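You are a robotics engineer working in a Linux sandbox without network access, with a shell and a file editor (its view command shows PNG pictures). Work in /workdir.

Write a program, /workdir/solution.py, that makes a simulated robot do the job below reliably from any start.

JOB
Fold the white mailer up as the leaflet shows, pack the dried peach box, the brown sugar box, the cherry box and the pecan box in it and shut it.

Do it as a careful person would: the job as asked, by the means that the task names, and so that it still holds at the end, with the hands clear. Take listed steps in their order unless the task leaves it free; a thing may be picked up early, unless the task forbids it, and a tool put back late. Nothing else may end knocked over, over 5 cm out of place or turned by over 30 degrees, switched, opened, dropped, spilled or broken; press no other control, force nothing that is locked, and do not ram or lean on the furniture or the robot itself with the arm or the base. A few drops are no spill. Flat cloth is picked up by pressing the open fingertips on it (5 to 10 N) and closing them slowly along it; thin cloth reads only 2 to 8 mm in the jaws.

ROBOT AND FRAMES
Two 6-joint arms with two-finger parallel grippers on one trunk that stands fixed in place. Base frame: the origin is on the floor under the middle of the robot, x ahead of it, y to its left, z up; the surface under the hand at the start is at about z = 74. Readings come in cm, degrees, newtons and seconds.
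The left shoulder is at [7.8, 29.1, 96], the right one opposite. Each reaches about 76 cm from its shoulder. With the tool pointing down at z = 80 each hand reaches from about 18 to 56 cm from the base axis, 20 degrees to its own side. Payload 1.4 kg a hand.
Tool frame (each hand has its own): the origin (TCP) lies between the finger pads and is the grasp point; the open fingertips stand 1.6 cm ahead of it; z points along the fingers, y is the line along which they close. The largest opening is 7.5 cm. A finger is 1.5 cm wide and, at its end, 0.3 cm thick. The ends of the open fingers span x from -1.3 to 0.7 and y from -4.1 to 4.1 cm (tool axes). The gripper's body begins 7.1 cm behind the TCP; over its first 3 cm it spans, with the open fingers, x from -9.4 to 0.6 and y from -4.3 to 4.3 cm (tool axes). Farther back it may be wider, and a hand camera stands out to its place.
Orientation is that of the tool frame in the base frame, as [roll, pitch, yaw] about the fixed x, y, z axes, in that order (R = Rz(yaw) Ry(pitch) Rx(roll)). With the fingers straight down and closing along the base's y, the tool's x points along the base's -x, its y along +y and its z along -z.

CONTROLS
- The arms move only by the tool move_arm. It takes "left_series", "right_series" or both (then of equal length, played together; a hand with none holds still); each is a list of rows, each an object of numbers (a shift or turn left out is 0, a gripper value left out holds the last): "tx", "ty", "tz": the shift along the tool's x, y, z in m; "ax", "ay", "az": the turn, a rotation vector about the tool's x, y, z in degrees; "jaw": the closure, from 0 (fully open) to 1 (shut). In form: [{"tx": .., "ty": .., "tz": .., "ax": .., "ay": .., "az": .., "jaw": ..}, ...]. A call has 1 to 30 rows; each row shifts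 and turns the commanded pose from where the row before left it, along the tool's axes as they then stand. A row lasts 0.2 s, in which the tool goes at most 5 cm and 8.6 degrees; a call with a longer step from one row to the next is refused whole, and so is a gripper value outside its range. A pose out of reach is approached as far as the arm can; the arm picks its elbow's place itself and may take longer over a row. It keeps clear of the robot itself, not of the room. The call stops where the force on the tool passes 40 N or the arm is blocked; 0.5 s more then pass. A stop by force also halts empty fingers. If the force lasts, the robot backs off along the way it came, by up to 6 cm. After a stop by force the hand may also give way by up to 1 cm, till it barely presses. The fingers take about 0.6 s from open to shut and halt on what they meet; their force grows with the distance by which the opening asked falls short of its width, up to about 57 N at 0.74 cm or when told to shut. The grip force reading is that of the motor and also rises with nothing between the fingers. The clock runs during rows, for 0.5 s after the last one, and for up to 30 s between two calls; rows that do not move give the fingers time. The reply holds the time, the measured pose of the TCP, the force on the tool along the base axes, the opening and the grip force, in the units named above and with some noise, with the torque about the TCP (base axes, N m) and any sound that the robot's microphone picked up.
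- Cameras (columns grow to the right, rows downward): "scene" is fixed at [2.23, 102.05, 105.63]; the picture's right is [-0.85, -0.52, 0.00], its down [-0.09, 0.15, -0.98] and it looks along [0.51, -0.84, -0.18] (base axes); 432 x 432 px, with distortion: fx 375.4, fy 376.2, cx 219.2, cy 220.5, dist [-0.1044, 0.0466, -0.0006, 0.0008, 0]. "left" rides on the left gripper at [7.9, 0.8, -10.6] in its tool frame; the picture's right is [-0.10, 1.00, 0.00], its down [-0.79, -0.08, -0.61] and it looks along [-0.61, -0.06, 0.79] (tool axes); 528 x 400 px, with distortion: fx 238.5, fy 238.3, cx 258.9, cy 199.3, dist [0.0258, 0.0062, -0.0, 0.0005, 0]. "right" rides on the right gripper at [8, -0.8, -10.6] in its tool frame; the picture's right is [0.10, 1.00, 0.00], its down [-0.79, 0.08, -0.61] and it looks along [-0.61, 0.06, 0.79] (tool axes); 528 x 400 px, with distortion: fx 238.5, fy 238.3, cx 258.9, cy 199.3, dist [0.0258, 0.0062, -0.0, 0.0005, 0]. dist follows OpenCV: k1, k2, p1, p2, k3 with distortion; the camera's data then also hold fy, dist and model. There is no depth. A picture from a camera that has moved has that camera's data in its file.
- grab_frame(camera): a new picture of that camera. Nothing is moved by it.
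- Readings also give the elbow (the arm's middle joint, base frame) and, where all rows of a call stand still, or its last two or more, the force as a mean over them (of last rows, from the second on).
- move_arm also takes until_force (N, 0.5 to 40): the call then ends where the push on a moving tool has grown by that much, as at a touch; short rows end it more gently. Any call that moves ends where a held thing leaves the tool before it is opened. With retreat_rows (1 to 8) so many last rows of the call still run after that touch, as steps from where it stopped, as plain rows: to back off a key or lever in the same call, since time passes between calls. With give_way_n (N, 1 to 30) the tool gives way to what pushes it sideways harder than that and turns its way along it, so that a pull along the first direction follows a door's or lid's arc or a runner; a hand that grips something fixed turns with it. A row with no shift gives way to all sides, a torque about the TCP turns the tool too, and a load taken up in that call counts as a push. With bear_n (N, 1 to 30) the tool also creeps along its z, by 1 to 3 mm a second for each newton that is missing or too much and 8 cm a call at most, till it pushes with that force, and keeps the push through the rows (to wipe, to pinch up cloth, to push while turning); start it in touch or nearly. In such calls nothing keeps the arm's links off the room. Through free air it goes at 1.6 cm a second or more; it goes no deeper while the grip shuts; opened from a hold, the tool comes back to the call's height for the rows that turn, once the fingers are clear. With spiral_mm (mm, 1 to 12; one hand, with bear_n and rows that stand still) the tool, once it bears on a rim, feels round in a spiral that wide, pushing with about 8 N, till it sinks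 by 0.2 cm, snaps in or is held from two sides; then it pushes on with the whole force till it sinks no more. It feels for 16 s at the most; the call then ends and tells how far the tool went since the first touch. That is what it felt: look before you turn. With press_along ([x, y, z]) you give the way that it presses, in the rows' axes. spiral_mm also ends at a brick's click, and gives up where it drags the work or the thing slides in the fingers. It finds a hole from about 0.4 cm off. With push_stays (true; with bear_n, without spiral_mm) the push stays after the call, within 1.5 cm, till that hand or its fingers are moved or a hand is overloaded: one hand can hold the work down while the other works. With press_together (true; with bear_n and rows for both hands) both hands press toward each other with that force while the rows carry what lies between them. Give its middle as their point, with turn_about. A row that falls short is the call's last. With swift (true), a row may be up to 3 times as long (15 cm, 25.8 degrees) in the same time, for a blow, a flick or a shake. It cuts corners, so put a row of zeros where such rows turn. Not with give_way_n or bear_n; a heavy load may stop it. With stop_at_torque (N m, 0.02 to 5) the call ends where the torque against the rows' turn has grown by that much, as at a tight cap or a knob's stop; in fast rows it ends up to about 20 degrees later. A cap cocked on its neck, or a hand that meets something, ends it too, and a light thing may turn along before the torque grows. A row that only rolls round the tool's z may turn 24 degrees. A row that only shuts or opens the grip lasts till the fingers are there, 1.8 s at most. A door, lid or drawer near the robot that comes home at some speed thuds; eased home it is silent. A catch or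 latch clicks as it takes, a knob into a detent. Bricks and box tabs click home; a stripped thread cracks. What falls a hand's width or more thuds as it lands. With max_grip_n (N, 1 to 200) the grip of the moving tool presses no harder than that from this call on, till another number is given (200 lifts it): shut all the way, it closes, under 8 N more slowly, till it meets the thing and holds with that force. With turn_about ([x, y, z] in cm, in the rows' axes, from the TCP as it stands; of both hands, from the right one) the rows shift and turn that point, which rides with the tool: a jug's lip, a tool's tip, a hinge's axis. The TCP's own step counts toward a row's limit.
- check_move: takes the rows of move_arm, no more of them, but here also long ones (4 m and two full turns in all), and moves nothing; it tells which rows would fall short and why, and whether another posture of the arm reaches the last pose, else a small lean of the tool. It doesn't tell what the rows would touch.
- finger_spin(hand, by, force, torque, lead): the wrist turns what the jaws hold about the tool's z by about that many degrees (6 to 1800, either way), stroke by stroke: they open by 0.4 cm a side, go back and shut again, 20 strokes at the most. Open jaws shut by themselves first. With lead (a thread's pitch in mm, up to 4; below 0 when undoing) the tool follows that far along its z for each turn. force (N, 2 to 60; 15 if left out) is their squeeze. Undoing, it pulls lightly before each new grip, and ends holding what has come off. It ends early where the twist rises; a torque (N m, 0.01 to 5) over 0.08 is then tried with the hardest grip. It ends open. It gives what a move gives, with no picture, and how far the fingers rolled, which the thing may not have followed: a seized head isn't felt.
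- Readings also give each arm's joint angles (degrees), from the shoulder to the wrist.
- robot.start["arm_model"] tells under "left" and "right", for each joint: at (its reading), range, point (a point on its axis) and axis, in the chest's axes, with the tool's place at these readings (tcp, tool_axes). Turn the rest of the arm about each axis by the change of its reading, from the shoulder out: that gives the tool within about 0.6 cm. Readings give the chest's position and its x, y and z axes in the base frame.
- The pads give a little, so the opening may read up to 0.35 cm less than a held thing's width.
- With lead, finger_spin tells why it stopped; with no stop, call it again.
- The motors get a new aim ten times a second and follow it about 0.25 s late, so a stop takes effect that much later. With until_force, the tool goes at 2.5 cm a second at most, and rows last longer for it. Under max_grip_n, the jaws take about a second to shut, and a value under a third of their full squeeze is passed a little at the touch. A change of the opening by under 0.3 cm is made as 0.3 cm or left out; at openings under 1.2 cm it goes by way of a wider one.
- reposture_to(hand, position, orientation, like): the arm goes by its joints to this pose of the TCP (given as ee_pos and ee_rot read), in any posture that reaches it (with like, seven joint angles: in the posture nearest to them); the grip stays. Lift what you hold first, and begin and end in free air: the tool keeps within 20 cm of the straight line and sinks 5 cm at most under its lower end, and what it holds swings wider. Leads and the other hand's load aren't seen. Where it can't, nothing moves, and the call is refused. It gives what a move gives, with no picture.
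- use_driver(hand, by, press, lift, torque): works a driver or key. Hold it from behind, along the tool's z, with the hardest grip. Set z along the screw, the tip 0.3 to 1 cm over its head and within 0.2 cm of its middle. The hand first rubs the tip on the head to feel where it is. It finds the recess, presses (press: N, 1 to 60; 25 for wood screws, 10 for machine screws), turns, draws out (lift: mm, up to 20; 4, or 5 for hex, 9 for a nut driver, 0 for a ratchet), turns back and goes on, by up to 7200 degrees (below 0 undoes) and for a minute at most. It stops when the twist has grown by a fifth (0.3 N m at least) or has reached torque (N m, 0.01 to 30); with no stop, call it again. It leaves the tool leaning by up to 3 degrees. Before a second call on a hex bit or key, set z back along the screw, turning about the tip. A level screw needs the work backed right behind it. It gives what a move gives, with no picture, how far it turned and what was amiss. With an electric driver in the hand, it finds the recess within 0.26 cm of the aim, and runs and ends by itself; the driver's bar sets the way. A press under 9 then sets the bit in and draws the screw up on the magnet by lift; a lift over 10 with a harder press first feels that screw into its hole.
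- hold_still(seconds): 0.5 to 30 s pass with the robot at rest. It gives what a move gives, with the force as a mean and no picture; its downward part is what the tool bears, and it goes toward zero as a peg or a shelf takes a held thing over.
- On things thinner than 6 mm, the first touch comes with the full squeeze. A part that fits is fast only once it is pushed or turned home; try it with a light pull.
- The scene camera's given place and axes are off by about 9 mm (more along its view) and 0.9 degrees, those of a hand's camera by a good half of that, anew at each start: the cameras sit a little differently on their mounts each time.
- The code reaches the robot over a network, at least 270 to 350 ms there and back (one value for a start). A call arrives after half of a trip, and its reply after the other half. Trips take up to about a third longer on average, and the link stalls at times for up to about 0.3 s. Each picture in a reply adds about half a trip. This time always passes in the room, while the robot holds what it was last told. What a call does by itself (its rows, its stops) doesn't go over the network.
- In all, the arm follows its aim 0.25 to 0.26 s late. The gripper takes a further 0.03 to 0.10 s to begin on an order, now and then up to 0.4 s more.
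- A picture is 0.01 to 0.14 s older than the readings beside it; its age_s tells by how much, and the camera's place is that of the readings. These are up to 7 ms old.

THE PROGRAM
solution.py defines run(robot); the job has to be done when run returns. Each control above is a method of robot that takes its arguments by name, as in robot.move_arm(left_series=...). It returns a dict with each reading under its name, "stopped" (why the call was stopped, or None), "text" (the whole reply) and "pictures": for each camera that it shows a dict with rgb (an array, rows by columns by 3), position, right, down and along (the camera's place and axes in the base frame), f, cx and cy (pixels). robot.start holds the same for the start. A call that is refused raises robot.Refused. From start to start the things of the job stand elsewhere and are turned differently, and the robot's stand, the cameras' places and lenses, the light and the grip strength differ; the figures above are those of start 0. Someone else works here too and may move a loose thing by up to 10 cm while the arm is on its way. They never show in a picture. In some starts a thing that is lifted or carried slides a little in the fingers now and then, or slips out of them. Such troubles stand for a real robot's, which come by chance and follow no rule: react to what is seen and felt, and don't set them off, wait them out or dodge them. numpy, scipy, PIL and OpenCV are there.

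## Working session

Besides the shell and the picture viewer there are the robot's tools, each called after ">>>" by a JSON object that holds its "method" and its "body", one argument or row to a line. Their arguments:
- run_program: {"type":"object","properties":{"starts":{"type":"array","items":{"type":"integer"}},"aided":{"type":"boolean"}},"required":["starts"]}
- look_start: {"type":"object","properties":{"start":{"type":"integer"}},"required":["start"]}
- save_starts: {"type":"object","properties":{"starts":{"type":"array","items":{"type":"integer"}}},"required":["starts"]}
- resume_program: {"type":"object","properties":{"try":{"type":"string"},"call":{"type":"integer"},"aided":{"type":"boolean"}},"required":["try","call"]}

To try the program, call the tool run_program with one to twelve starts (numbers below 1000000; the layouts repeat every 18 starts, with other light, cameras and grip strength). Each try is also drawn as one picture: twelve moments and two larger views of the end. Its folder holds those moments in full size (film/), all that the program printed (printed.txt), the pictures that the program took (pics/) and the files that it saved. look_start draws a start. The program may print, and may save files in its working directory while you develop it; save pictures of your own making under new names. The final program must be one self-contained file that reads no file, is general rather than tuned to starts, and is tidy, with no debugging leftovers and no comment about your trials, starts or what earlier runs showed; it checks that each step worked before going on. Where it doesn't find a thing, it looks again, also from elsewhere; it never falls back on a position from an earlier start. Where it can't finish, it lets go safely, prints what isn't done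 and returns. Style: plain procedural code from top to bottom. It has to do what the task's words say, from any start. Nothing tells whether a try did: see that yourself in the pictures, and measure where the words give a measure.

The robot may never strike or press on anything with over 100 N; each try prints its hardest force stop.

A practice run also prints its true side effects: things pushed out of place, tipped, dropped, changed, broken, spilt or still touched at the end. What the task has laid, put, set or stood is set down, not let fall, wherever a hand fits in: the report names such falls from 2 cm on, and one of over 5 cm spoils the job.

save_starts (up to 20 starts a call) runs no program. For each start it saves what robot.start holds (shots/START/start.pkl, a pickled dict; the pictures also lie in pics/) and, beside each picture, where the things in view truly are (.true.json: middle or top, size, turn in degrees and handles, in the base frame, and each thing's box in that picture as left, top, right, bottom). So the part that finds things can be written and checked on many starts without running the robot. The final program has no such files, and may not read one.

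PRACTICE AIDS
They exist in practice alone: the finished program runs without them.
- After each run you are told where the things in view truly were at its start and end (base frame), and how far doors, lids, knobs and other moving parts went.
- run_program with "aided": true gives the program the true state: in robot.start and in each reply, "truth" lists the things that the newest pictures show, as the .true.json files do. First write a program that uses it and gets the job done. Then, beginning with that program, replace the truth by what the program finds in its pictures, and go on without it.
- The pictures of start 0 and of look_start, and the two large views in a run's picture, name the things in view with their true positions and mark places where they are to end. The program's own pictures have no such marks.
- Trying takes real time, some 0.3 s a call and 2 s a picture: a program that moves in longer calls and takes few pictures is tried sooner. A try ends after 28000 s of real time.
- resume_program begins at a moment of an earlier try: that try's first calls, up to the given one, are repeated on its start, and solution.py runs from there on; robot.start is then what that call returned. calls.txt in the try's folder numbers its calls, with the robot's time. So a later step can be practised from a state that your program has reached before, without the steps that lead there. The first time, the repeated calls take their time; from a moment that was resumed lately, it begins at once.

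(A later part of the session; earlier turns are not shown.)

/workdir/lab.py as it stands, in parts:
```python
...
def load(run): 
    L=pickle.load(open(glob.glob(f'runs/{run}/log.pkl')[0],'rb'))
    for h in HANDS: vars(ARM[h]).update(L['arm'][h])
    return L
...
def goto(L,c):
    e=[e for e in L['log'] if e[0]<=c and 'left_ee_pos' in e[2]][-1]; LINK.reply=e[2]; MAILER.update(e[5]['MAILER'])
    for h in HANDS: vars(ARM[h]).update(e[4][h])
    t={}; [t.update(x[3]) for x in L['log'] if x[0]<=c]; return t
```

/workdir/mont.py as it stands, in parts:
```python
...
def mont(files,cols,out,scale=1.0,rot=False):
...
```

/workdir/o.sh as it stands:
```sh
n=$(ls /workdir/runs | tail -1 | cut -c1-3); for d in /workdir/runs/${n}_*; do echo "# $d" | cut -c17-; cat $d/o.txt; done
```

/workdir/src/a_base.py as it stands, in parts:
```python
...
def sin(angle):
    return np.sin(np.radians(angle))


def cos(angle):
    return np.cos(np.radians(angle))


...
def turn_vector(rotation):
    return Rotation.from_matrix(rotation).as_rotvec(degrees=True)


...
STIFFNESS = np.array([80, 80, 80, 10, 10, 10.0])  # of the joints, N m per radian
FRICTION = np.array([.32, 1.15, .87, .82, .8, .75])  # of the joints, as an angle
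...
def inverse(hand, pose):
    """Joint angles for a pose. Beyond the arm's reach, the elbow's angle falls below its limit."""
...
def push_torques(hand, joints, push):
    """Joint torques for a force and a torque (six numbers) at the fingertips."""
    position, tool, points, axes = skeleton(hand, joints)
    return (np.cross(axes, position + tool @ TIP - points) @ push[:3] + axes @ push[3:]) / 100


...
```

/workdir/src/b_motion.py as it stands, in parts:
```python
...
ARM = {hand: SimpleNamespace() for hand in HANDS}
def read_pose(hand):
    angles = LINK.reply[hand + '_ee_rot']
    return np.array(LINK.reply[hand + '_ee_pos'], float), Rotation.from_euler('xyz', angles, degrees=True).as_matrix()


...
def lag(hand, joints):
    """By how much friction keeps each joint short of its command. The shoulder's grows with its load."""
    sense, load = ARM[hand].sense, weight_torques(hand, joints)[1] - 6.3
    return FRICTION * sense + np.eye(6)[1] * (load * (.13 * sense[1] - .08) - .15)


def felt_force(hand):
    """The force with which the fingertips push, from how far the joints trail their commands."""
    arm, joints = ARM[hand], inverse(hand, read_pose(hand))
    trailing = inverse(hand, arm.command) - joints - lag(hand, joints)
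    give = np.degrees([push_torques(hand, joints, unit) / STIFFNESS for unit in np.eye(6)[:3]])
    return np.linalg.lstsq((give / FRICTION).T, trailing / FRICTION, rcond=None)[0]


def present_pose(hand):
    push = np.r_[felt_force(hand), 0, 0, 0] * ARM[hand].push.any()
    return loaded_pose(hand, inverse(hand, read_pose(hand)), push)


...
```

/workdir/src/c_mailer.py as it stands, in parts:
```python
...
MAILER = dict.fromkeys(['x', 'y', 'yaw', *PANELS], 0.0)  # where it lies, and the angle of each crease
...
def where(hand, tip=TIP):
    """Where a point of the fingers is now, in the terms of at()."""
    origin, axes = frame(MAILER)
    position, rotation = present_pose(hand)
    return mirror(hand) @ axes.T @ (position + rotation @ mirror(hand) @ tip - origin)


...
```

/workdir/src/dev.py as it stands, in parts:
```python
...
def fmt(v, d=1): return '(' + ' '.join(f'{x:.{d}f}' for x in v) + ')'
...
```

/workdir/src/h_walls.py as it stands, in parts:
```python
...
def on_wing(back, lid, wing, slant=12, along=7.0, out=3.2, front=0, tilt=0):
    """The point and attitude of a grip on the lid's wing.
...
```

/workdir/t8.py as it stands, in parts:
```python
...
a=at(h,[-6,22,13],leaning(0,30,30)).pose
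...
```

```bash
cd /workdir; sh o.sh; cat mont.py
```

```text
084_start0
43 cal 100 0.4 tips 1.2 x 2.0 M(32.7 3.9 0.0 -30.7) 
72 see cherry 0.00 
95 == parked 
106 == drag_blank M(24.7 0.4 0.1 -2.3) 
111 load (19.9 15.2 0.0) 
112 pried (20.0 13.1 4.8)(0.1 -4.3 -3.0) lW=49 
114 grip lW=41 l(20.6 11.9 2.8) e(0.1 0.8 0.7) F(0 -3 -1) w0.21 
125 floor F=29 B=43 L=8 lW=35 M(39.3 -1.0 0.0 -0.6) l(13.9 11.5 12.0) e(-0.1 0.2 -0.2) F(1 -0 1) w0.21 r(-2.4 -0.4 0.7) e(0.5 -0.4 0.4) F(2 0 -17) 
132 over B=162 L=-88 lbe=-79 lW=19 rbe=-79 l(-0.4 11.9 9.4) e(-0.4 0.2 0.4) F(1 -4 -19) w0.23 
146 == raise_back_wall B=89 L=-45 lbe=-45 lW=23 rbe=-45 
149 over F=142 B=87 lfe=-16 rfe=-16 M(40.3 -1.2 0.0 -2.9) l(-2.8 4.6 2.3) e(-1.7 -0.2 0.5) F(5 -1 -16) 
159 == raise_front_wall F=81 lfe=-4 rfe=-4 
162 brace r(-0.3 3.6 0.7) e(-0.3 -0.4 0.1) F(1 -1 -13) w7.41 
165 pinch B=85 L=-56 lbe=161 lW=34 l(5.9 6.2 2.9) e(0.2 0.9 -0.2) F(1 -4 -2) w1.63 
170 brace F=80 B=87 lbe=93 lW=25 r(-0.2 3.7 0.9) e(-0.2 -0.3 0.3) F(1 -2 -19) w7.43 
173 pinch lfe=167 M(40.6 -1.5 0.0 -4.6) l(-5.7 5.8 2.9) e(-0.0 0.3 -0.0) F(-0 -1 -0) w1.59 
182 == fold_ears B=86 L=-49 lfe=86 M(40.8 -1.7 0.0 -6.9) 
186 load (-0.4 25.0 -0.0) 
187 pried (-0.4 21.4 6.6)(-0.6 -3.1 -0.7) lt=38 lI=20 
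189 under lt=14 lI=5 l(0.3 23.8 0.6) e(-0.2 0.7 0.3) F(1 -3 -2) 
194 up lfe=94 lO=90 lt=67 lI=23 l(-0.8 8.3 5.6) e(-0.4 0.0 -0.1) F(-0 -1 -2) w7.47 
198 STOP stopped in row 6 (left hand): the held thing left the tool; the commanded pose is now the measured one F=82 lt=72 lI=72 
201 roll163 lI=91 l(-0.9 9.1 2.4) e(-0.5 -0.1 -0.8) F(-0 -3 4) w3.86 
203 STOP stopped in row 6 (left hand): the held thing left the tool; the commanded pose is now the measured one F=83 lfe=90 lbe=90 lt=68 lI=112 
204 roll180 l(-0.8 9.9 2.9) e(-0.5 -0.1 -0.3) F(-0 -1 3) w2.07 
206 click l(-0.6 9.8 2.7) e(-0.3 -0.0 -0.3) F(-0 -0 -1) w1.45 
215 == roll_side_wall F=81 L=-50 lfe=86 lO=52 lt=40 lI=68 lW=22 rbe=-41 M(40.2 -3.8 0.0 -4.0) 
EXC 215 Unfinished('lock the left wall') main:1323>fold_mailer:1247>achieve:1226
END real 599 cpu 15
084_start1
43 cal 113 0.4 tips 0.9 x 2.5 M(33.1 -0.4 0.0 -21.2) 
107 == parked 
118 == drag_blank M(26.4 0.0 0.1 -1.1) 
123 load (19.9 15.2 0.1) 
124 pried (20.1 13.3 4.7)(-0.1 -4.5 -2.3) lW=45 
126 grip lW=40 l(20.6 11.7 2.8) e(0.1 0.6 0.6) F(1 -3 -2) w0.22 
137 floor F=29 B=41 L=9 lW=35 M(39.6 -0.6 0.0 0.0) l(13.6 11.5 12.0) e(-0.3 0.2 -0.2) F(1 -1 1) w0.22 r(-2.9 -0.3 0.4) e(0.0 -0.3 0.1) F(2 1 -15) 
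144 over B=162 L=-89 lbe=-79 lW=18 rbe=-79 l(-0.8 11.9 9.4) e(-0.9 0.2 0.5) F(2 -5 -20) w0.22 
158 == raise_back_wall B=89 L=-45 lbe=-45 lW=21 rbe=-45 
161 over F=160 lfe=-71 rfe=-71 l(-1.0 4.3 2.6) e(-0.0 -0.5 0.7) F(4 -1 -16) 
171 == raise_front_wall F=90 lfe=-40 rfe=-40 
174 brace F=84 B=87 r(-0.4 3.9 0.6) e(-0.4 -0.1 0.0) F(0 -1 -13) w7.47 
177 pinch B=85 L=-58 lbe=160 lW=31 l(5.8 6.3 3.0) e(0.0 0.9 -0.1) F(1 -4 -2) w1.64 
182 brace F=81 B=86 lbe=93 lW=21 rfe=-36 M(39.3 -0.9 0.1 0.6) r(-0.7 4.3 0.6) e(-0.7 0.3 0.1) F(1 -2 -19) w7.45 
185 pinch B=85 lfe=160 M(39.9 -1.5 0.0 -4.0) l(-5.4 5.9 3.0) e(0.3 0.4 0.0) F(-1 -3 -1) w1.82 
194 == fold_ears L=-52 lfe=84 
198 load (-0.2 24.9 0.1) 
199 pried (-0.2 21.5 6.5)(-0.2 -3.5 -1.5) lt=41 lI=16 
201 under lt=15 lI=1 l(0.2 23.8 0.4) e(-0.3 0.7 0.0) F(1 -3 -2) 
206 up F=82 lfe=92 lO=90 lt=72 lI=17 l(-0.6 8.4 5.6) e(-0.3 0.2 -0.1) F(0 -2 -4) w7.49 
212 STOP stopped in row 6 (left hand): the held thing left the tool; the commanded pose is now the measured one F=85 lt=91 lI=72 
213 roll163 l(-0.7 9.0 2.8) e(-0.4 -0.2 -0.5) F(0 -3 1) w3.8 
215 roll180 lbe=90 lt=70 lI=110 l(-0.6 9.8 3.0) e(-0.3 -0.2 -0.1) F(0 -1 -0) w2.16 
217 click lt=80 lI=100 l(-0.4 9.6 2.7) e(-0.1 -0.2 -0.3) F(-0 -0 -2) w1.53 heard: click, click
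226 == roll_side_wall F=88 lfe=90 
228 clamp B=88 l(-1.1 9.5 4.2) e(0.0 0.1 -0.1) F(-0 1 -10) w0.86 
231 pinch B=89 rbe=152 M(40.4 -1.2 0.2 -4.0) r(5.9 6.2 2.2) e(0.1 0.8 -0.8) F(-0 -3 -1) w1.98 
238 pinch F=89 rfe=167 rbe=88 r(-5.6 5.8 2.6) e(0.1 0.3 -0.3) F(-1 0 0) w1.55 
248 == fold_ears L=-49 rfe=88 
250 clamp M(40.4 -0.9 0.0 -4.6) l(-1.1 9.5 4.1) e(0.0 0.0 -0.2) F(-0 1 -10) w0.86 
252 load (-0.6 24.9 -0.1) 
253 pried (-0.2 21.8 6.1)(-0.3 3.4 0.9) rO=5 rt=33 rI=15 
255 under rO=-0 rt=11 rI=1 r(-0.1 23.9 0.1) e(-0.5 0.8 -0.2) F(2 -5 -3) 
260 up rO=90 rt=84 rI=12 r(-0.9 8.4 5.0) e(-0.6 0.2 -0.7) F(-0 0 0) w7.49 
264 roll163 rfe=90 rt=93 rI=69 M(40.6 -0.6 0.1 -4.0) r(-0.9 8.6 2.3) e(-0.5 -0.7 -1.0) F(0 -2 2) w3.92 
266 STOP stopped in row 5 (right hand): the held thing left the tool; the commanded pose is now the measured one rt=73 rI=107 
267 roll180 r(-0.6 9.5 2.5) e(-0.3 -0.5 -0.7) F(-0 -1 2) w2.16 
269 click rt=80 rI=100 r(-0.5 9.2 2.4) e(-0.1 -0.6 -0.6) F(-0 1 -1) w1.49 heard: click, click
279 == roll_side_wall 
END real 866 cpu 21
084_start15
43 cal 77 0.5 tips 0.8 x 2.1 M(27.2 4.2 0.0 15.7) 
109 == parked 
120 == drag_blank M(26.0 0.2 0.1 0.6) 
125 load (19.9 15.1 -0.0) 
126 pried (20.0 13.0 4.8)(0.2 -4.1 -2.4) lW=48 
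128 grip lW=41 l(20.6 12.0 3.0) e(0.1 0.9 0.8) F(1 -4 -2) w0.22 
139 floor F=29 B=41 L=9 lW=36 M(39.4 -0.9 0.0 0.0) l(13.7 11.5 11.9) e(-0.2 0.2 -0.2) F(1 -1 1) w0.22 r(-2.7 -0.1 0.5) e(0.3 -0.1 0.2) F(2 0 -17) 
146 over B=69 L=26 lW=23 l(5.7 12.1 13.4) e(5.5 0.4 4.4) F(-4 1 -21) w0.22 
160 == raise_back_wall B=45 L=9 M(39.8 -0.8 0.0 2.9) 
EXC 160 Unfinished('raise the back wall') main:1323>fold_mailer:1243>achieve:1226
END real 420 cpu 15
084_start5
43 cal 61 0.5 tips 0.5 x 2.2 M(39.6 -4.9 0.0 -12.8) 
91 == parked 
102 == drag_blank M(26.9 0.0 0.1 0.6) 
107 load (19.9 15.1 0.2) 
108 pried (20.0 13.2 4.7)(0.2 -4.3 -1.9) lW=44 
110 grip lW=40 l(20.4 11.8 2.8) e(-0.0 0.7 0.6) F(-0 -2 -1) w0.2 
121 floor F=29 B=40 L=10 lW=35 M(40.3 -1.1 0.0 -0.6) l(13.6 11.4 11.7) e(-0.4 0.1 -0.4) F(0 0 1) w0.2 r(-3.2 -0.2 0.3) e(-0.2 -0.2 0.0) F(2 1 -16) 
128 over B=74 L=19 lW=21 l(5.6 11.8 13.8) e(5.4 0.1 4.7) F(-2 0 -25) w0.2 
142 == raise_back_wall B=45 L=6 M(40.5 -1.1 0.0 2.9) 
EXC 142 Unfinished('raise the back wall') main:1323>fold_mailer:1243>achieve:1226
END real 373 cpu 15
import cv2,sys,numpy as np
def mont(files,cols,out,scale=1.0,rot=False):
    ims=[cv2.imread(f) if isinstance(f,str) else f for f in files]
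    if rot: ims=[cv2.rotate(i,cv2.ROTATE_180) for i in ims]
    ims=[cv2.resize(i,None,fx=scale,fy=scale,interpolation=cv2.INTER_AREA if scale<1 else cv2.INTER_CUBIC) for i in ims]
    h=max(i.shape[0] for i in ims);w=max(i.shape[1] for i in ims)
    rows=(len(ims)+cols-1)//cols
    M=np.zeros((rows*h,cols*w,3),np.uint8)
    for k,i in enumerate(ims):
        M[k//cols*h:k//cols*h+i.shape[0],k%cols*w:k%cols*w+i.shape[1]]=i
    cv2.imwrite(out,M)
if __name__=='__main__':
    mont(sys.argv[4:],int(sys.argv[2]),sys.argv[1],float(sys.argv[3]))
```

View /workdir/runs/084_start1/film.png

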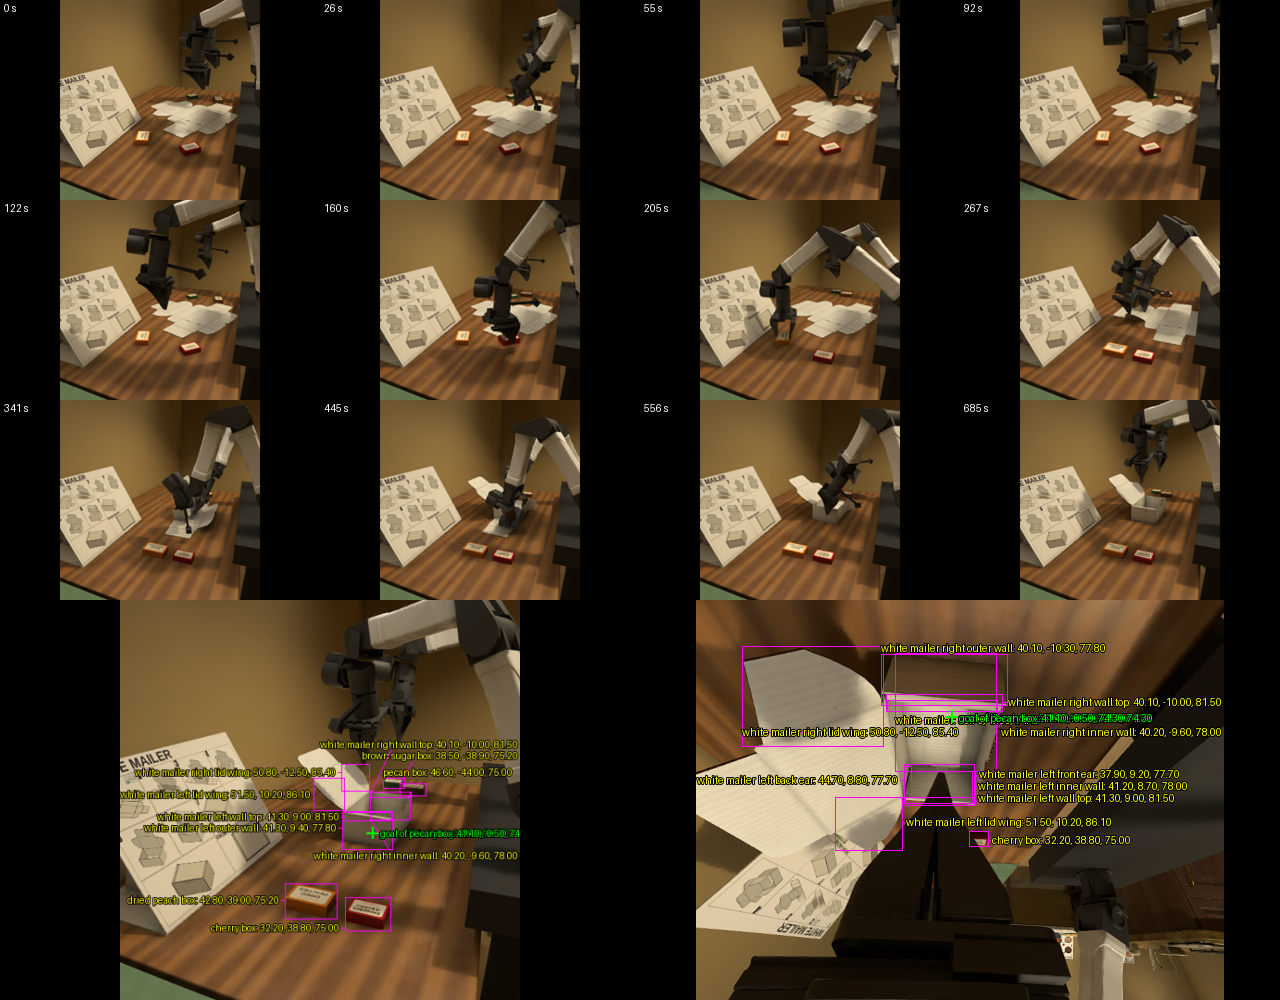

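```bash
cd /workdir; cat > q.py <<'E'
from lab import *
for run,c0 in (('084_start1',137),('084_start0',125),('084_start5',121),('084_start15',139)):
    L=load(run); print(run)
    for c in range(c0,c0+8):
        t=goto(L,c); h='left'; P=present_pose(h); W=ARM[h].pose
        er=turn_vector(P[1]@W[1].T); 
        # true lid direction vs hand's
        st=dict(MAILER); 
        print(c,'B %.0f L %.0f B+L %.0f W %.0f'%(t['back'],t['lid'],t['back']+t['lid'],t['left wing']),'z%.1f x%.1f'%(t['z']-74.14,t['x']),fmt(where(h)),'e',fmt(P[0]-W[0]),'er',fmt(er),'F',fmt(felt_force(h),0),'push',fmt(ARM[h].push,0),fmt(inverse(h,read_pose(h)),0), fmt(inverse(h,ARM[h].command)-inverse(h,read_pose(h))))
E
python3 q.py
```

```text
084_start1
137 B 41 L 9 B+L 50 W 35 z-0.0 x39.6 (13.6 11.5 12.0) e (-0.3 0.2 -0.2) er (0.4 1.6 0.8) F (1 -1 1) push (0 0 0 0 0 0) (5 41 90 13 39 -8) (-0.3 -2.0 0.7 -1.9 -1.5 -1.4)
138 B 59 L -5 B+L 54 W 29 z-0.0 x39.6 (11.9 11.6 13.3) e (-0.4 0.1 0.1) er (0.5 2.0 1.0) F (-5 0 2) push (-4 0 2 0 40 0) (4 38 95 11 32 -12) (0.2 -1.4 1.6 4.7 -4.9 1.3)
139 B 73 L -11 B+L 62 W 24 z-0.0 x39.6 (9.6 11.7 14.3) e (0.4 0.1 0.2) er (0.9 -0.7 1.3) F (-10 2 -3) push (-6 0 -3 0 45 0) (3 33 105 5 27 -18) (0.3 0.3 2.4 9.4 -3.2 1.3)
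140 B 86 L -18 B+L 69 W 22 z-0.0 x39.6 (7.3 11.8 14.8) e (1.0 0.1 0.8) er (0.9 -3.5 1.1) F (-11 2 -7) push (-6 0 -6 0 40 0) (3 27 115 -3 26 -21) (0.4 1.7 3.3 11.7 0.1 1.7)
141 B 100 L -28 B+L 72 W 21 z-0.0 x39.6 (5.2 12.0 14.7) e (0.9 0.3 1.3) er (0.4 -4.5 0.4) F (-7 -0 -10) push (-5 0 -8 0 28 0) (3 24 122 -9 25 -23) (1.3 2.9 3.5 10.2 2.8 2.1)
142 B 136 L -67 B+L 68 W 20 z-0.0 x39.6 (1.7 12.0 12.4) e (-0.8 0.3 0.2) er (0.1 0.9 -0.2) F (-2 -2 -10) push (-4 0 -10 0 14 0) (3 23 129 -13 25 -23) (1.2 2.9 2.8 5.3 5.6 1.0)
143 B 148 L -77 B+L 71 W 18 z-0.0 x39.6 (0.5 11.9 11.3) e (-0.6 0.3 0.5) er (-1.1 0.0 -1.0) F (0 -4 -16) push (-2 0 -13 0 0 0) (3 24 135 -22 24 -23) (1.4 5.5 3.0 6.1 9.7 -0.3)
144 B 162 L -89 B+L 73 W 18 z-0.0 x39.6 (-0.8 11.9 9.4) e (-0.9 0.2 0.5) er (-1.5 0.8 -1.2) F (2 -5 -20) push (-1 0 -17 0 -10 0) (3 26 140 -31 24 -22) (1.3 6.1 2.9 7.2 13.0 -1.6)
084_start0
125 B 43 L 8 B+L 50 W 35 z-0.0 x39.3 (13.9 11.5 12.0) e (-0.1 0.2 -0.2) er (0.6 1.2 0.7) F (1 -0 1) push (0 0 0 0 0 0) (5 41 90 13 38 -10) (-0.3 -2.3 1.3 -2.0 -1.5 -1.2)
126 B 60 L -5 B+L 54 W 30 z-0.0 x39.3 (12.1 11.6 13.2) e (-0.1 0.1 0.0) er (0.9 1.3 1.3) F (-6 1 3) push (-4 0 2 0 40 0) (5 37 96 11 32 -14) (0.0 -1.4 1.4 5.7 -5.6 1.1)
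127 B 74 L -12 B+L 62 W 24 z-0.0 x39.3 (9.8 11.7 14.2) e (0.6 0.1 0.1) er (1.3 -1.1 1.4) F (-10 3 -2) push (-6 0 -3 0 45 0) (4 33 105 6 27 -20) (0.2 0.1 2.8 9.1 -3.6 1.7)
128 B 91 L -23 B+L 68 W 22 z-0.0 x39.3 (7.2 11.8 14.6) e (0.9 0.1 0.6) er (1.4 -2.7 0.9) F (-10 2 -5) push (-6 0 -6 0 40 0) (4 27 114 -1 25 -24) (0.3 1.6 4.0 9.8 -0.0 2.5)
129 B 115 L -46 B+L 69 W 20 z-0.0 x39.3 (4.2 12.0 13.9) e (-0.0 0.3 0.6) er (0.8 -1.3 0.3) F (-6 -1 -8) push (-5 0 -8 0 28 0) (4 24 123 -6 25 -25) (1.2 2.7 3.3 7.4 2.8 2.4)
130 B 140 L -72 B+L 68 W 20 z-0.0 x39.3 (1.8 12.0 12.0) e (-0.6 0.3 -0.2) er (0.9 1.4 0.3) F (-3 -1 -9) push (-4 0 -10 0 14 0) (4 23 130 -12 25 -24) (1.0 2.3 3.1 5.0 4.8 0.9)
131 B 149 L -77 B+L 72 W 19 z-0.0 x39.3 (0.8 11.9 11.2) e (-0.3 0.3 0.4) er (-0.1 -0.5 -0.4) F (-1 -3 -14) push (-2 0 -13 0 0 0) (4 23 135 -21 25 -24) (1.0 5.5 3.0 6.0 8.7 -0.2)
132 B 162 L -88 B+L 74 W 19 z-0.0 x39.3 (-0.4 11.9 9.4) e (-0.4 0.2 0.4) er (-0.6 -0.4 -0.8) F (1 -4 -19) push (-1 0 -17 0 -10 0) (4 26 140 -30 25 -25) (1.1 6.1 3.0 7.2 12.2 -1.1)
084_start5
121 B 40 L 10 B+L 50 W 35 z-0.0 x40.3 (13.6 11.4 11.7) e (-0.4 0.1 -0.4) er (0.6 2.0 0.8) F (0 0 1) push (0 0 0 0 0 0) (5 40 91 9 38 -4) (-0.4 -2.3 0.8 -2.0 -1.6 -1.6)
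122 B 57 L -3 B+L 54 W 30 z-0.0 x40.3 (11.9 11.5 13.1) e (-0.4 -0.0 -0.1) er (0.7 1.7 1.2) F (-6 2 3) push (-4 0 2 0 40 0) (4 37 97 7 31 -9) (-0.0 -1.3 0.8 5.8 -5.6 0.8)
123 B 74 L -13 B+L 61 W 24 z-0.0 x40.3 (9.4 11.7 14.1) e (0.3 0.0 0.0) er (1.2 -0.1 1.2) F (-9 2 -2) push (-6 0 -3 0 45 0) (3 32 105 3 26 -16) (0.1 0.1 2.8 9.7 -3.7 1.6)
124 B 85 L -16 B+L 69 W 22 z-0.0 x40.3 (7.4 11.8 14.6) e (1.1 0.1 0.6) er (1.3 -4.0 1.1) F (-11 3 -6) push (-6 0 -6 0 40 0) (3 27 115 -6 25 -19) (0.2 1.6 3.2 12.0 -0.5 2.0)
125 B 93 L -20 B+L 73 W 21 z-0.0 x40.3 (5.9 11.9 14.7) e (1.6 0.2 1.4) er (0.8 -6.1 0.7) F (-9 1 -10) push (-5 0 -8 0 28 0) (3 24 122 -13 25 -20) (1.1 2.4 3.9 11.7 1.9 2.0)
126 B 98 L -20 B+L 78 W 21 z-0.0 x40.3 (4.6 11.9 14.5) e (2.0 0.2 2.2) er (0.6 -8.4 0.3) F (-6 0 -13) push (-4 0 -10 0 14 0) (3 21 129 -21 25 -20) (1.0 3.6 4.2 11.1 4.2 1.6)
127 B 89 L -3 B+L 86 W 20 z0.1 x40.3 (4.7 11.8 14.3) e (3.5 0.1 3.4) er (0.3 -14.4 -0.4) F (-4 -0 -19) push (-2 0 -13 0 0 0) (3 22 133 -33 25 -22) (0.2 6.4 5.1 14.4 7.4 1.7)
128 B 74 L 19 B+L 94 W 21 z-0.0 x40.3 (5.6 11.8 13.8) e (5.4 0.1 4.7) er (0.9 -20.6 0.5) F (-2 0 -25) push (-1 0 -17 0 -10 0) (3 25 137 -46 27 -23) (0.2 7.1 6.2 19.8 9.0 1.3)
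084_start15
139 B 41 L 9 B+L 49 W 36 z-0.0 x39.4 (13.7 11.5 11.9) e (-0.2 0.2 -0.2) er (0.9 2.0 0.8) F (1 -1 1) push (0 0 0 0 0 0) (5 40 91 13 38 -10) (-0.3 -2.3 1.7 -3.2 -1.8 -1.1)
140 B 58 L -4 B+L 53 W 30 z-0.0 x39.4 (11.9 11.6 13.2) e (-0.3 0.1 -0.0) er (1.0 2.4 1.2) F (-5 1 3) push (-4 0 2 0 40 0) (4 37 96 11 32 -14) (0.1 -1.6 2.1 4.1 -5.5 1.3)
141 B 73 L -12 B+L 61 W 24 z-0.0 x39.4 (9.5 11.8 14.1) e (0.3 0.2 0.0) er (1.0 -0.2 0.9) F (-9 1 -2) push (-6 0 -3 0 45 0) (3 32 105 6 26 -22) (0.4 -0.1 3.1 7.7 -3.1 2.3)
142 B 86 L -18 B+L 68 W 22 z-0.0 x39.4 (7.2 11.9 14.6) e (0.9 0.2 0.6) er (1.2 -2.7 0.9) F (-10 2 -6) push (-6 0 -6 0 40 0) (3 27 115 -2 25 -25) (0.4 1.4 4.1 10.1 0.1 2.7)
143 B 95 L -22 B+L 72 W 21 z-0.0 x39.4 (5.5 12.1 14.6) e (1.3 0.4 1.3) er (0.8 -5.0 0.5) F (-7 -1 -10) push (-5 0 -8 0 28 0) (3 23 122 -9 25 -26) (1.4 2.5 4.4 9.7 2.4 2.9)
144 B 98 L -20 B+L 77 W 21 z-0.0 x39.4 (4.5 12.1 14.5) e (1.9 0.5 2.2) er (0.7 -7.6 0.3) F (-5 -2 -12) push (-4 0 -10 0 14 0) (3 21 128 -17 25 -26) (1.3 3.8 4.9 9.3 4.6 2.4)
145 B 88 L -2 B+L 86 W 20 z-0.0 x39.4 (4.6 12.1 14.2) e (3.4 0.4 3.3) er (0.4 -13.6 -0.0) F (-3 -2 -19) push (-2 0 -13 0 0 0) (3 22 133 -29 26 -28) (1.3 6.6 5.4 13.0 7.6 2.3)
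146 B 69 L 26 B+L 94 W 23 z-0.0 x39.4 (5.7 12.1 13.4) e (5.5 0.4 4.4) er (2.2 -20.2 1.6) F (-4 1 -21) push (-1 0 -17 0 -10 0) (4 24 137 -42 29 -29) (0.5 7.5 6.2 18.5 7.7 2.3)
```

```bash
cd /workdir; cat > q.py <<'E'
from lab import *
def wrench(hand,idx):
    arm, joints = ARM[hand], inverse(hand, read_pose(hand))
    trailing = inverse(hand, arm.command) - joints - lag(hand, joints)
    give = np.degrees([push_torques(hand, joints, unit) / STIFFNESS for unit in np.eye(6)[idx]])
    x,r=np.linalg.lstsq((give / FRICTION).T, trailing / FRICTION, rcond=None)[:2]
    return x,r
for run,c0 in (('084_start1',137),('084_start0',125),('084_start5',121),('081_start3',0)):
    L=load(run); print(run)
    if not c0: c0=int([l for l in open(f'runs/{run}/o.txt') if ' floor ' in l][0].split()[0])
    for c in range(c0,c0+10):
        t=goto(L,c); h='left'; w,r=wrench(h,[0,1,2,4]); B=t['back']; A=B+t['lid']
        top=np.array([6.15+7.3*cos(B),7.3*sin(B)+.14]); p=where(h)[[0,2]]
        rr=p-top; Ml=w[3]+rr[1]*w[0]-rr[0]*w[2]; rr=p-[6.15,.14]; Mb=w[3]+rr[1]*w[0]-rr[0]*w[2]
        g=on_wing(B,t['lid'],t['left wing'])[0]
        print(c,'B %.0f L %.0f'%(t['back'],t['lid']),fmt(w,0),'res',fmt(r),'Ml %.0f Mb %.0f'%(Ml,-Mb),'grip off',fmt(where(h)-g))
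E
python3 q.py
```

```text
084_start1
137 B 41 L 9 (-0 -0 1 -19) res (0.2) Ml -22 Mb 27 grip off (-1.1 0.2 0.5)
138 B 59 L -5 (-4 -0 2 19) res (1.0) Ml -13 Mb 46 grip off (-0.9 0.2 0.4)
139 B 73 L -11 (-9 2 -3 18) res (1.7) Ml -40 Mb 94 grip off (-0.8 0.1 0.4)
140 B 86 L -18 (-9 1 -6 28) res (2.2) Ml -34 Mb 96 grip off (-0.8 0.2 0.4)
141 B 100 L -28 (-5 -2 -9 48) res (2.0) Ml 18 Mb 27 grip off (-0.8 0.3 0.4)
142 B 136 L -67 (1 -4 -10 47) res (2.3) Ml 58 Mb -10 grip off (-0.8 0.3 0.3)
143 B 148 L -77 (2 -6 -15 34) res (0.4) Ml 59 Mb 26 grip off (-0.8 0.2 0.3)
144 B 162 L -89 (3 -6 -20 19) res (0.4) Ml 42 Mb 90 grip off (-1.2 0.2 0.0)
145 B 162 L -89 (2 -5 -22 7) res (1.7) Ml 24 Mb 123 grip off (-0.9 0.1 0.2)
146 B 126 L -64 (3 -4 -4 13) res (0.2) Ml 39 Mb -41 grip off (-1.0 0.2 0.3)
084_start0
125 B 43 L 8 (-0 -0 1 -14) res (0.7) Ml -17 Mb 21 grip off (-0.7 0.2 0.3)
126 B 60 L -5 (-6 1 3 11) res (1.3) Ml -34 Mb 80 grip off (-0.5 0.1 0.2)
127 B 74 L -12 (-9 2 -2 22) res (0.9) Ml -35 Mb 92 grip off (-0.4 0.2 0.2)
128 B 91 L -23 (-7 1 -5 42) res (1.5) Ml -4 Mb 56 grip off (-0.3 0.2 0.2)
129 B 115 L -46 (-2 -2 -7 57) res (2.9) Ml 48 Mb -10 grip off (-0.3 0.3 0.2)
130 B 140 L -72 (-0 -3 -8 40) res (1.9) Ml 47 Mb 1 grip off (-0.3 0.3 0.2)
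131 B 149 L -77 (1 -4 -14 30) res (1.1) Ml 51 Mb 30 grip off (-0.3 0.2 0.3)
132 B 162 L -88 (3 -5 -19 23) res (0.7) Ml 50 Mb 73 grip off (-0.5 0.2 -0.0)
133 B 162 L -88 (3 -5 -20 26) res (0.1) Ml 55 Mb 75 grip off (-0.4 0.1 0.1)
134 B 122 L -59 (2 -3 -3 14) res (0.3) Ml 33 Mb -35 grip off (-0.5 0.2 0.1)
084_start5
121 B 40 L 10 (-1 1 1 -23) res (0.2) Ml -31 Mb 41 grip off (-1.4 0.1 0.4)
122 B 57 L -3 (-6 1 3 8) res (2.0) Ml -37 Mb 85 grip off (-1.1 0.1 0.3)
123 B 74 L -13 (-8 2 -2 24) res (0.8) Ml -28 Mb 79 grip off (-1.0 0.1 0.2)
124 B 85 L -16 (-9 2 -6 33) res (2.6) Ml -30 Mb 93 grip off (-0.9 0.1 0.3)
125 B 93 L -20 (-6 0 -9 41) res (1.0) Ml -5 Mb 56 grip off (-0.8 0.3 0.3)
126 B 98 L -20 (-4 -1 -12 41) res (1.8) Ml 9 Mb 29 grip off (-1.0 0.3 0.0)
127 B 89 L -3 (-1 -1 -17 48) res (0.2) Ml 11 Mb -3 grip off (-1.0 0.1 -0.2)
128 B 74 L 19 (-1 -1 -23 36) res (0.6) Ml -26 Mb -16 grip off (-0.9 0.2 -0.3)
129 B 56 L 42 (-7 5 -17 55) res (1.3) Ml -44 Mb 17 grip off (-0.6 0.6 0.1)
130 B 69 L 8 (-5 2 2 58) res (2.3) Ml 25 Mb 14 grip off (-1.4 0.9 -0.0)
081_start3
138 B 41 L 8 (-1 1 1 -25) res (0.1) Ml -37 Mb 51 grip off (-1.0 0.3 0.1)
139 B 59 L -6 (-6 1 3 4) res (0.5) Ml -39 Mb 86 grip off (-0.8 0.1 0.0)
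140 B 78 L -17 (-8 1 -2 27) res (2.2) Ml -22 Mb 73 grip off (-0.8 0.1 0.0)
141 B 102 L -38 (-6 -0 -5 40) res (1.6) Ml 9 Mb 39 grip off (-0.8 0.2 -0.1)
142 B 136 L -74 (-2 -2 -6 40) res (0.3) Ml 38 Mb 1 grip off (-0.9 0.3 -0.0)
143 B 140 L -74 (-1 -2 -9 28) res (0.4) Ml 26 Mb 31 grip off (-0.9 0.3 -0.1)
144 B 149 L -79 (1 -3 -13 23) res (0.8) Ml 38 Mb 39 grip off (-0.9 0.2 -0.2)
145 B 162 L -90 (3 -4 -18 18) res (0.4) Ml 33 Mb 87 grip off (-1.3 0.1 -0.5)
146 B 162 L -90 (3 -5 -20 18) res (0.0) Ml 36 Mb 96 grip off (-1.2 0.1 -0.3)
147 B 123 L -62 (2 -2 -3 2) res (0.0) Ml 17 Mb -17 grip off (-1.0 0.2 -0.1)
```

```bash
cd /workdir; cat > q.py <<'E'
from lab import *
L=load('084_start1'); idx=[i for i,v in enumerate(L['views']) if 'look' in v]
print([(L['views'][i]['call'],L['views'][i]['look']['where']) for i in idx])
vs=[L['views'][j] for i in (idx[1],idx[3],idx[4],idx[6]) for j in range(i-3,i+1)]
mont([np.asarray(v['picture']['rgb'])[...,::-1].copy() for v in vs],4,'v/a.png',.8,True)
E
python3 q.py
```

```text
[(118, 'drag_blank'), (158, 'raise_back_wall'), (171, 'raise_front_wall'), (194, 'fold_ears'), (226, 'roll_side_wall'), (248, 'fold_ears'), (279, 'roll_side_wall')]
```

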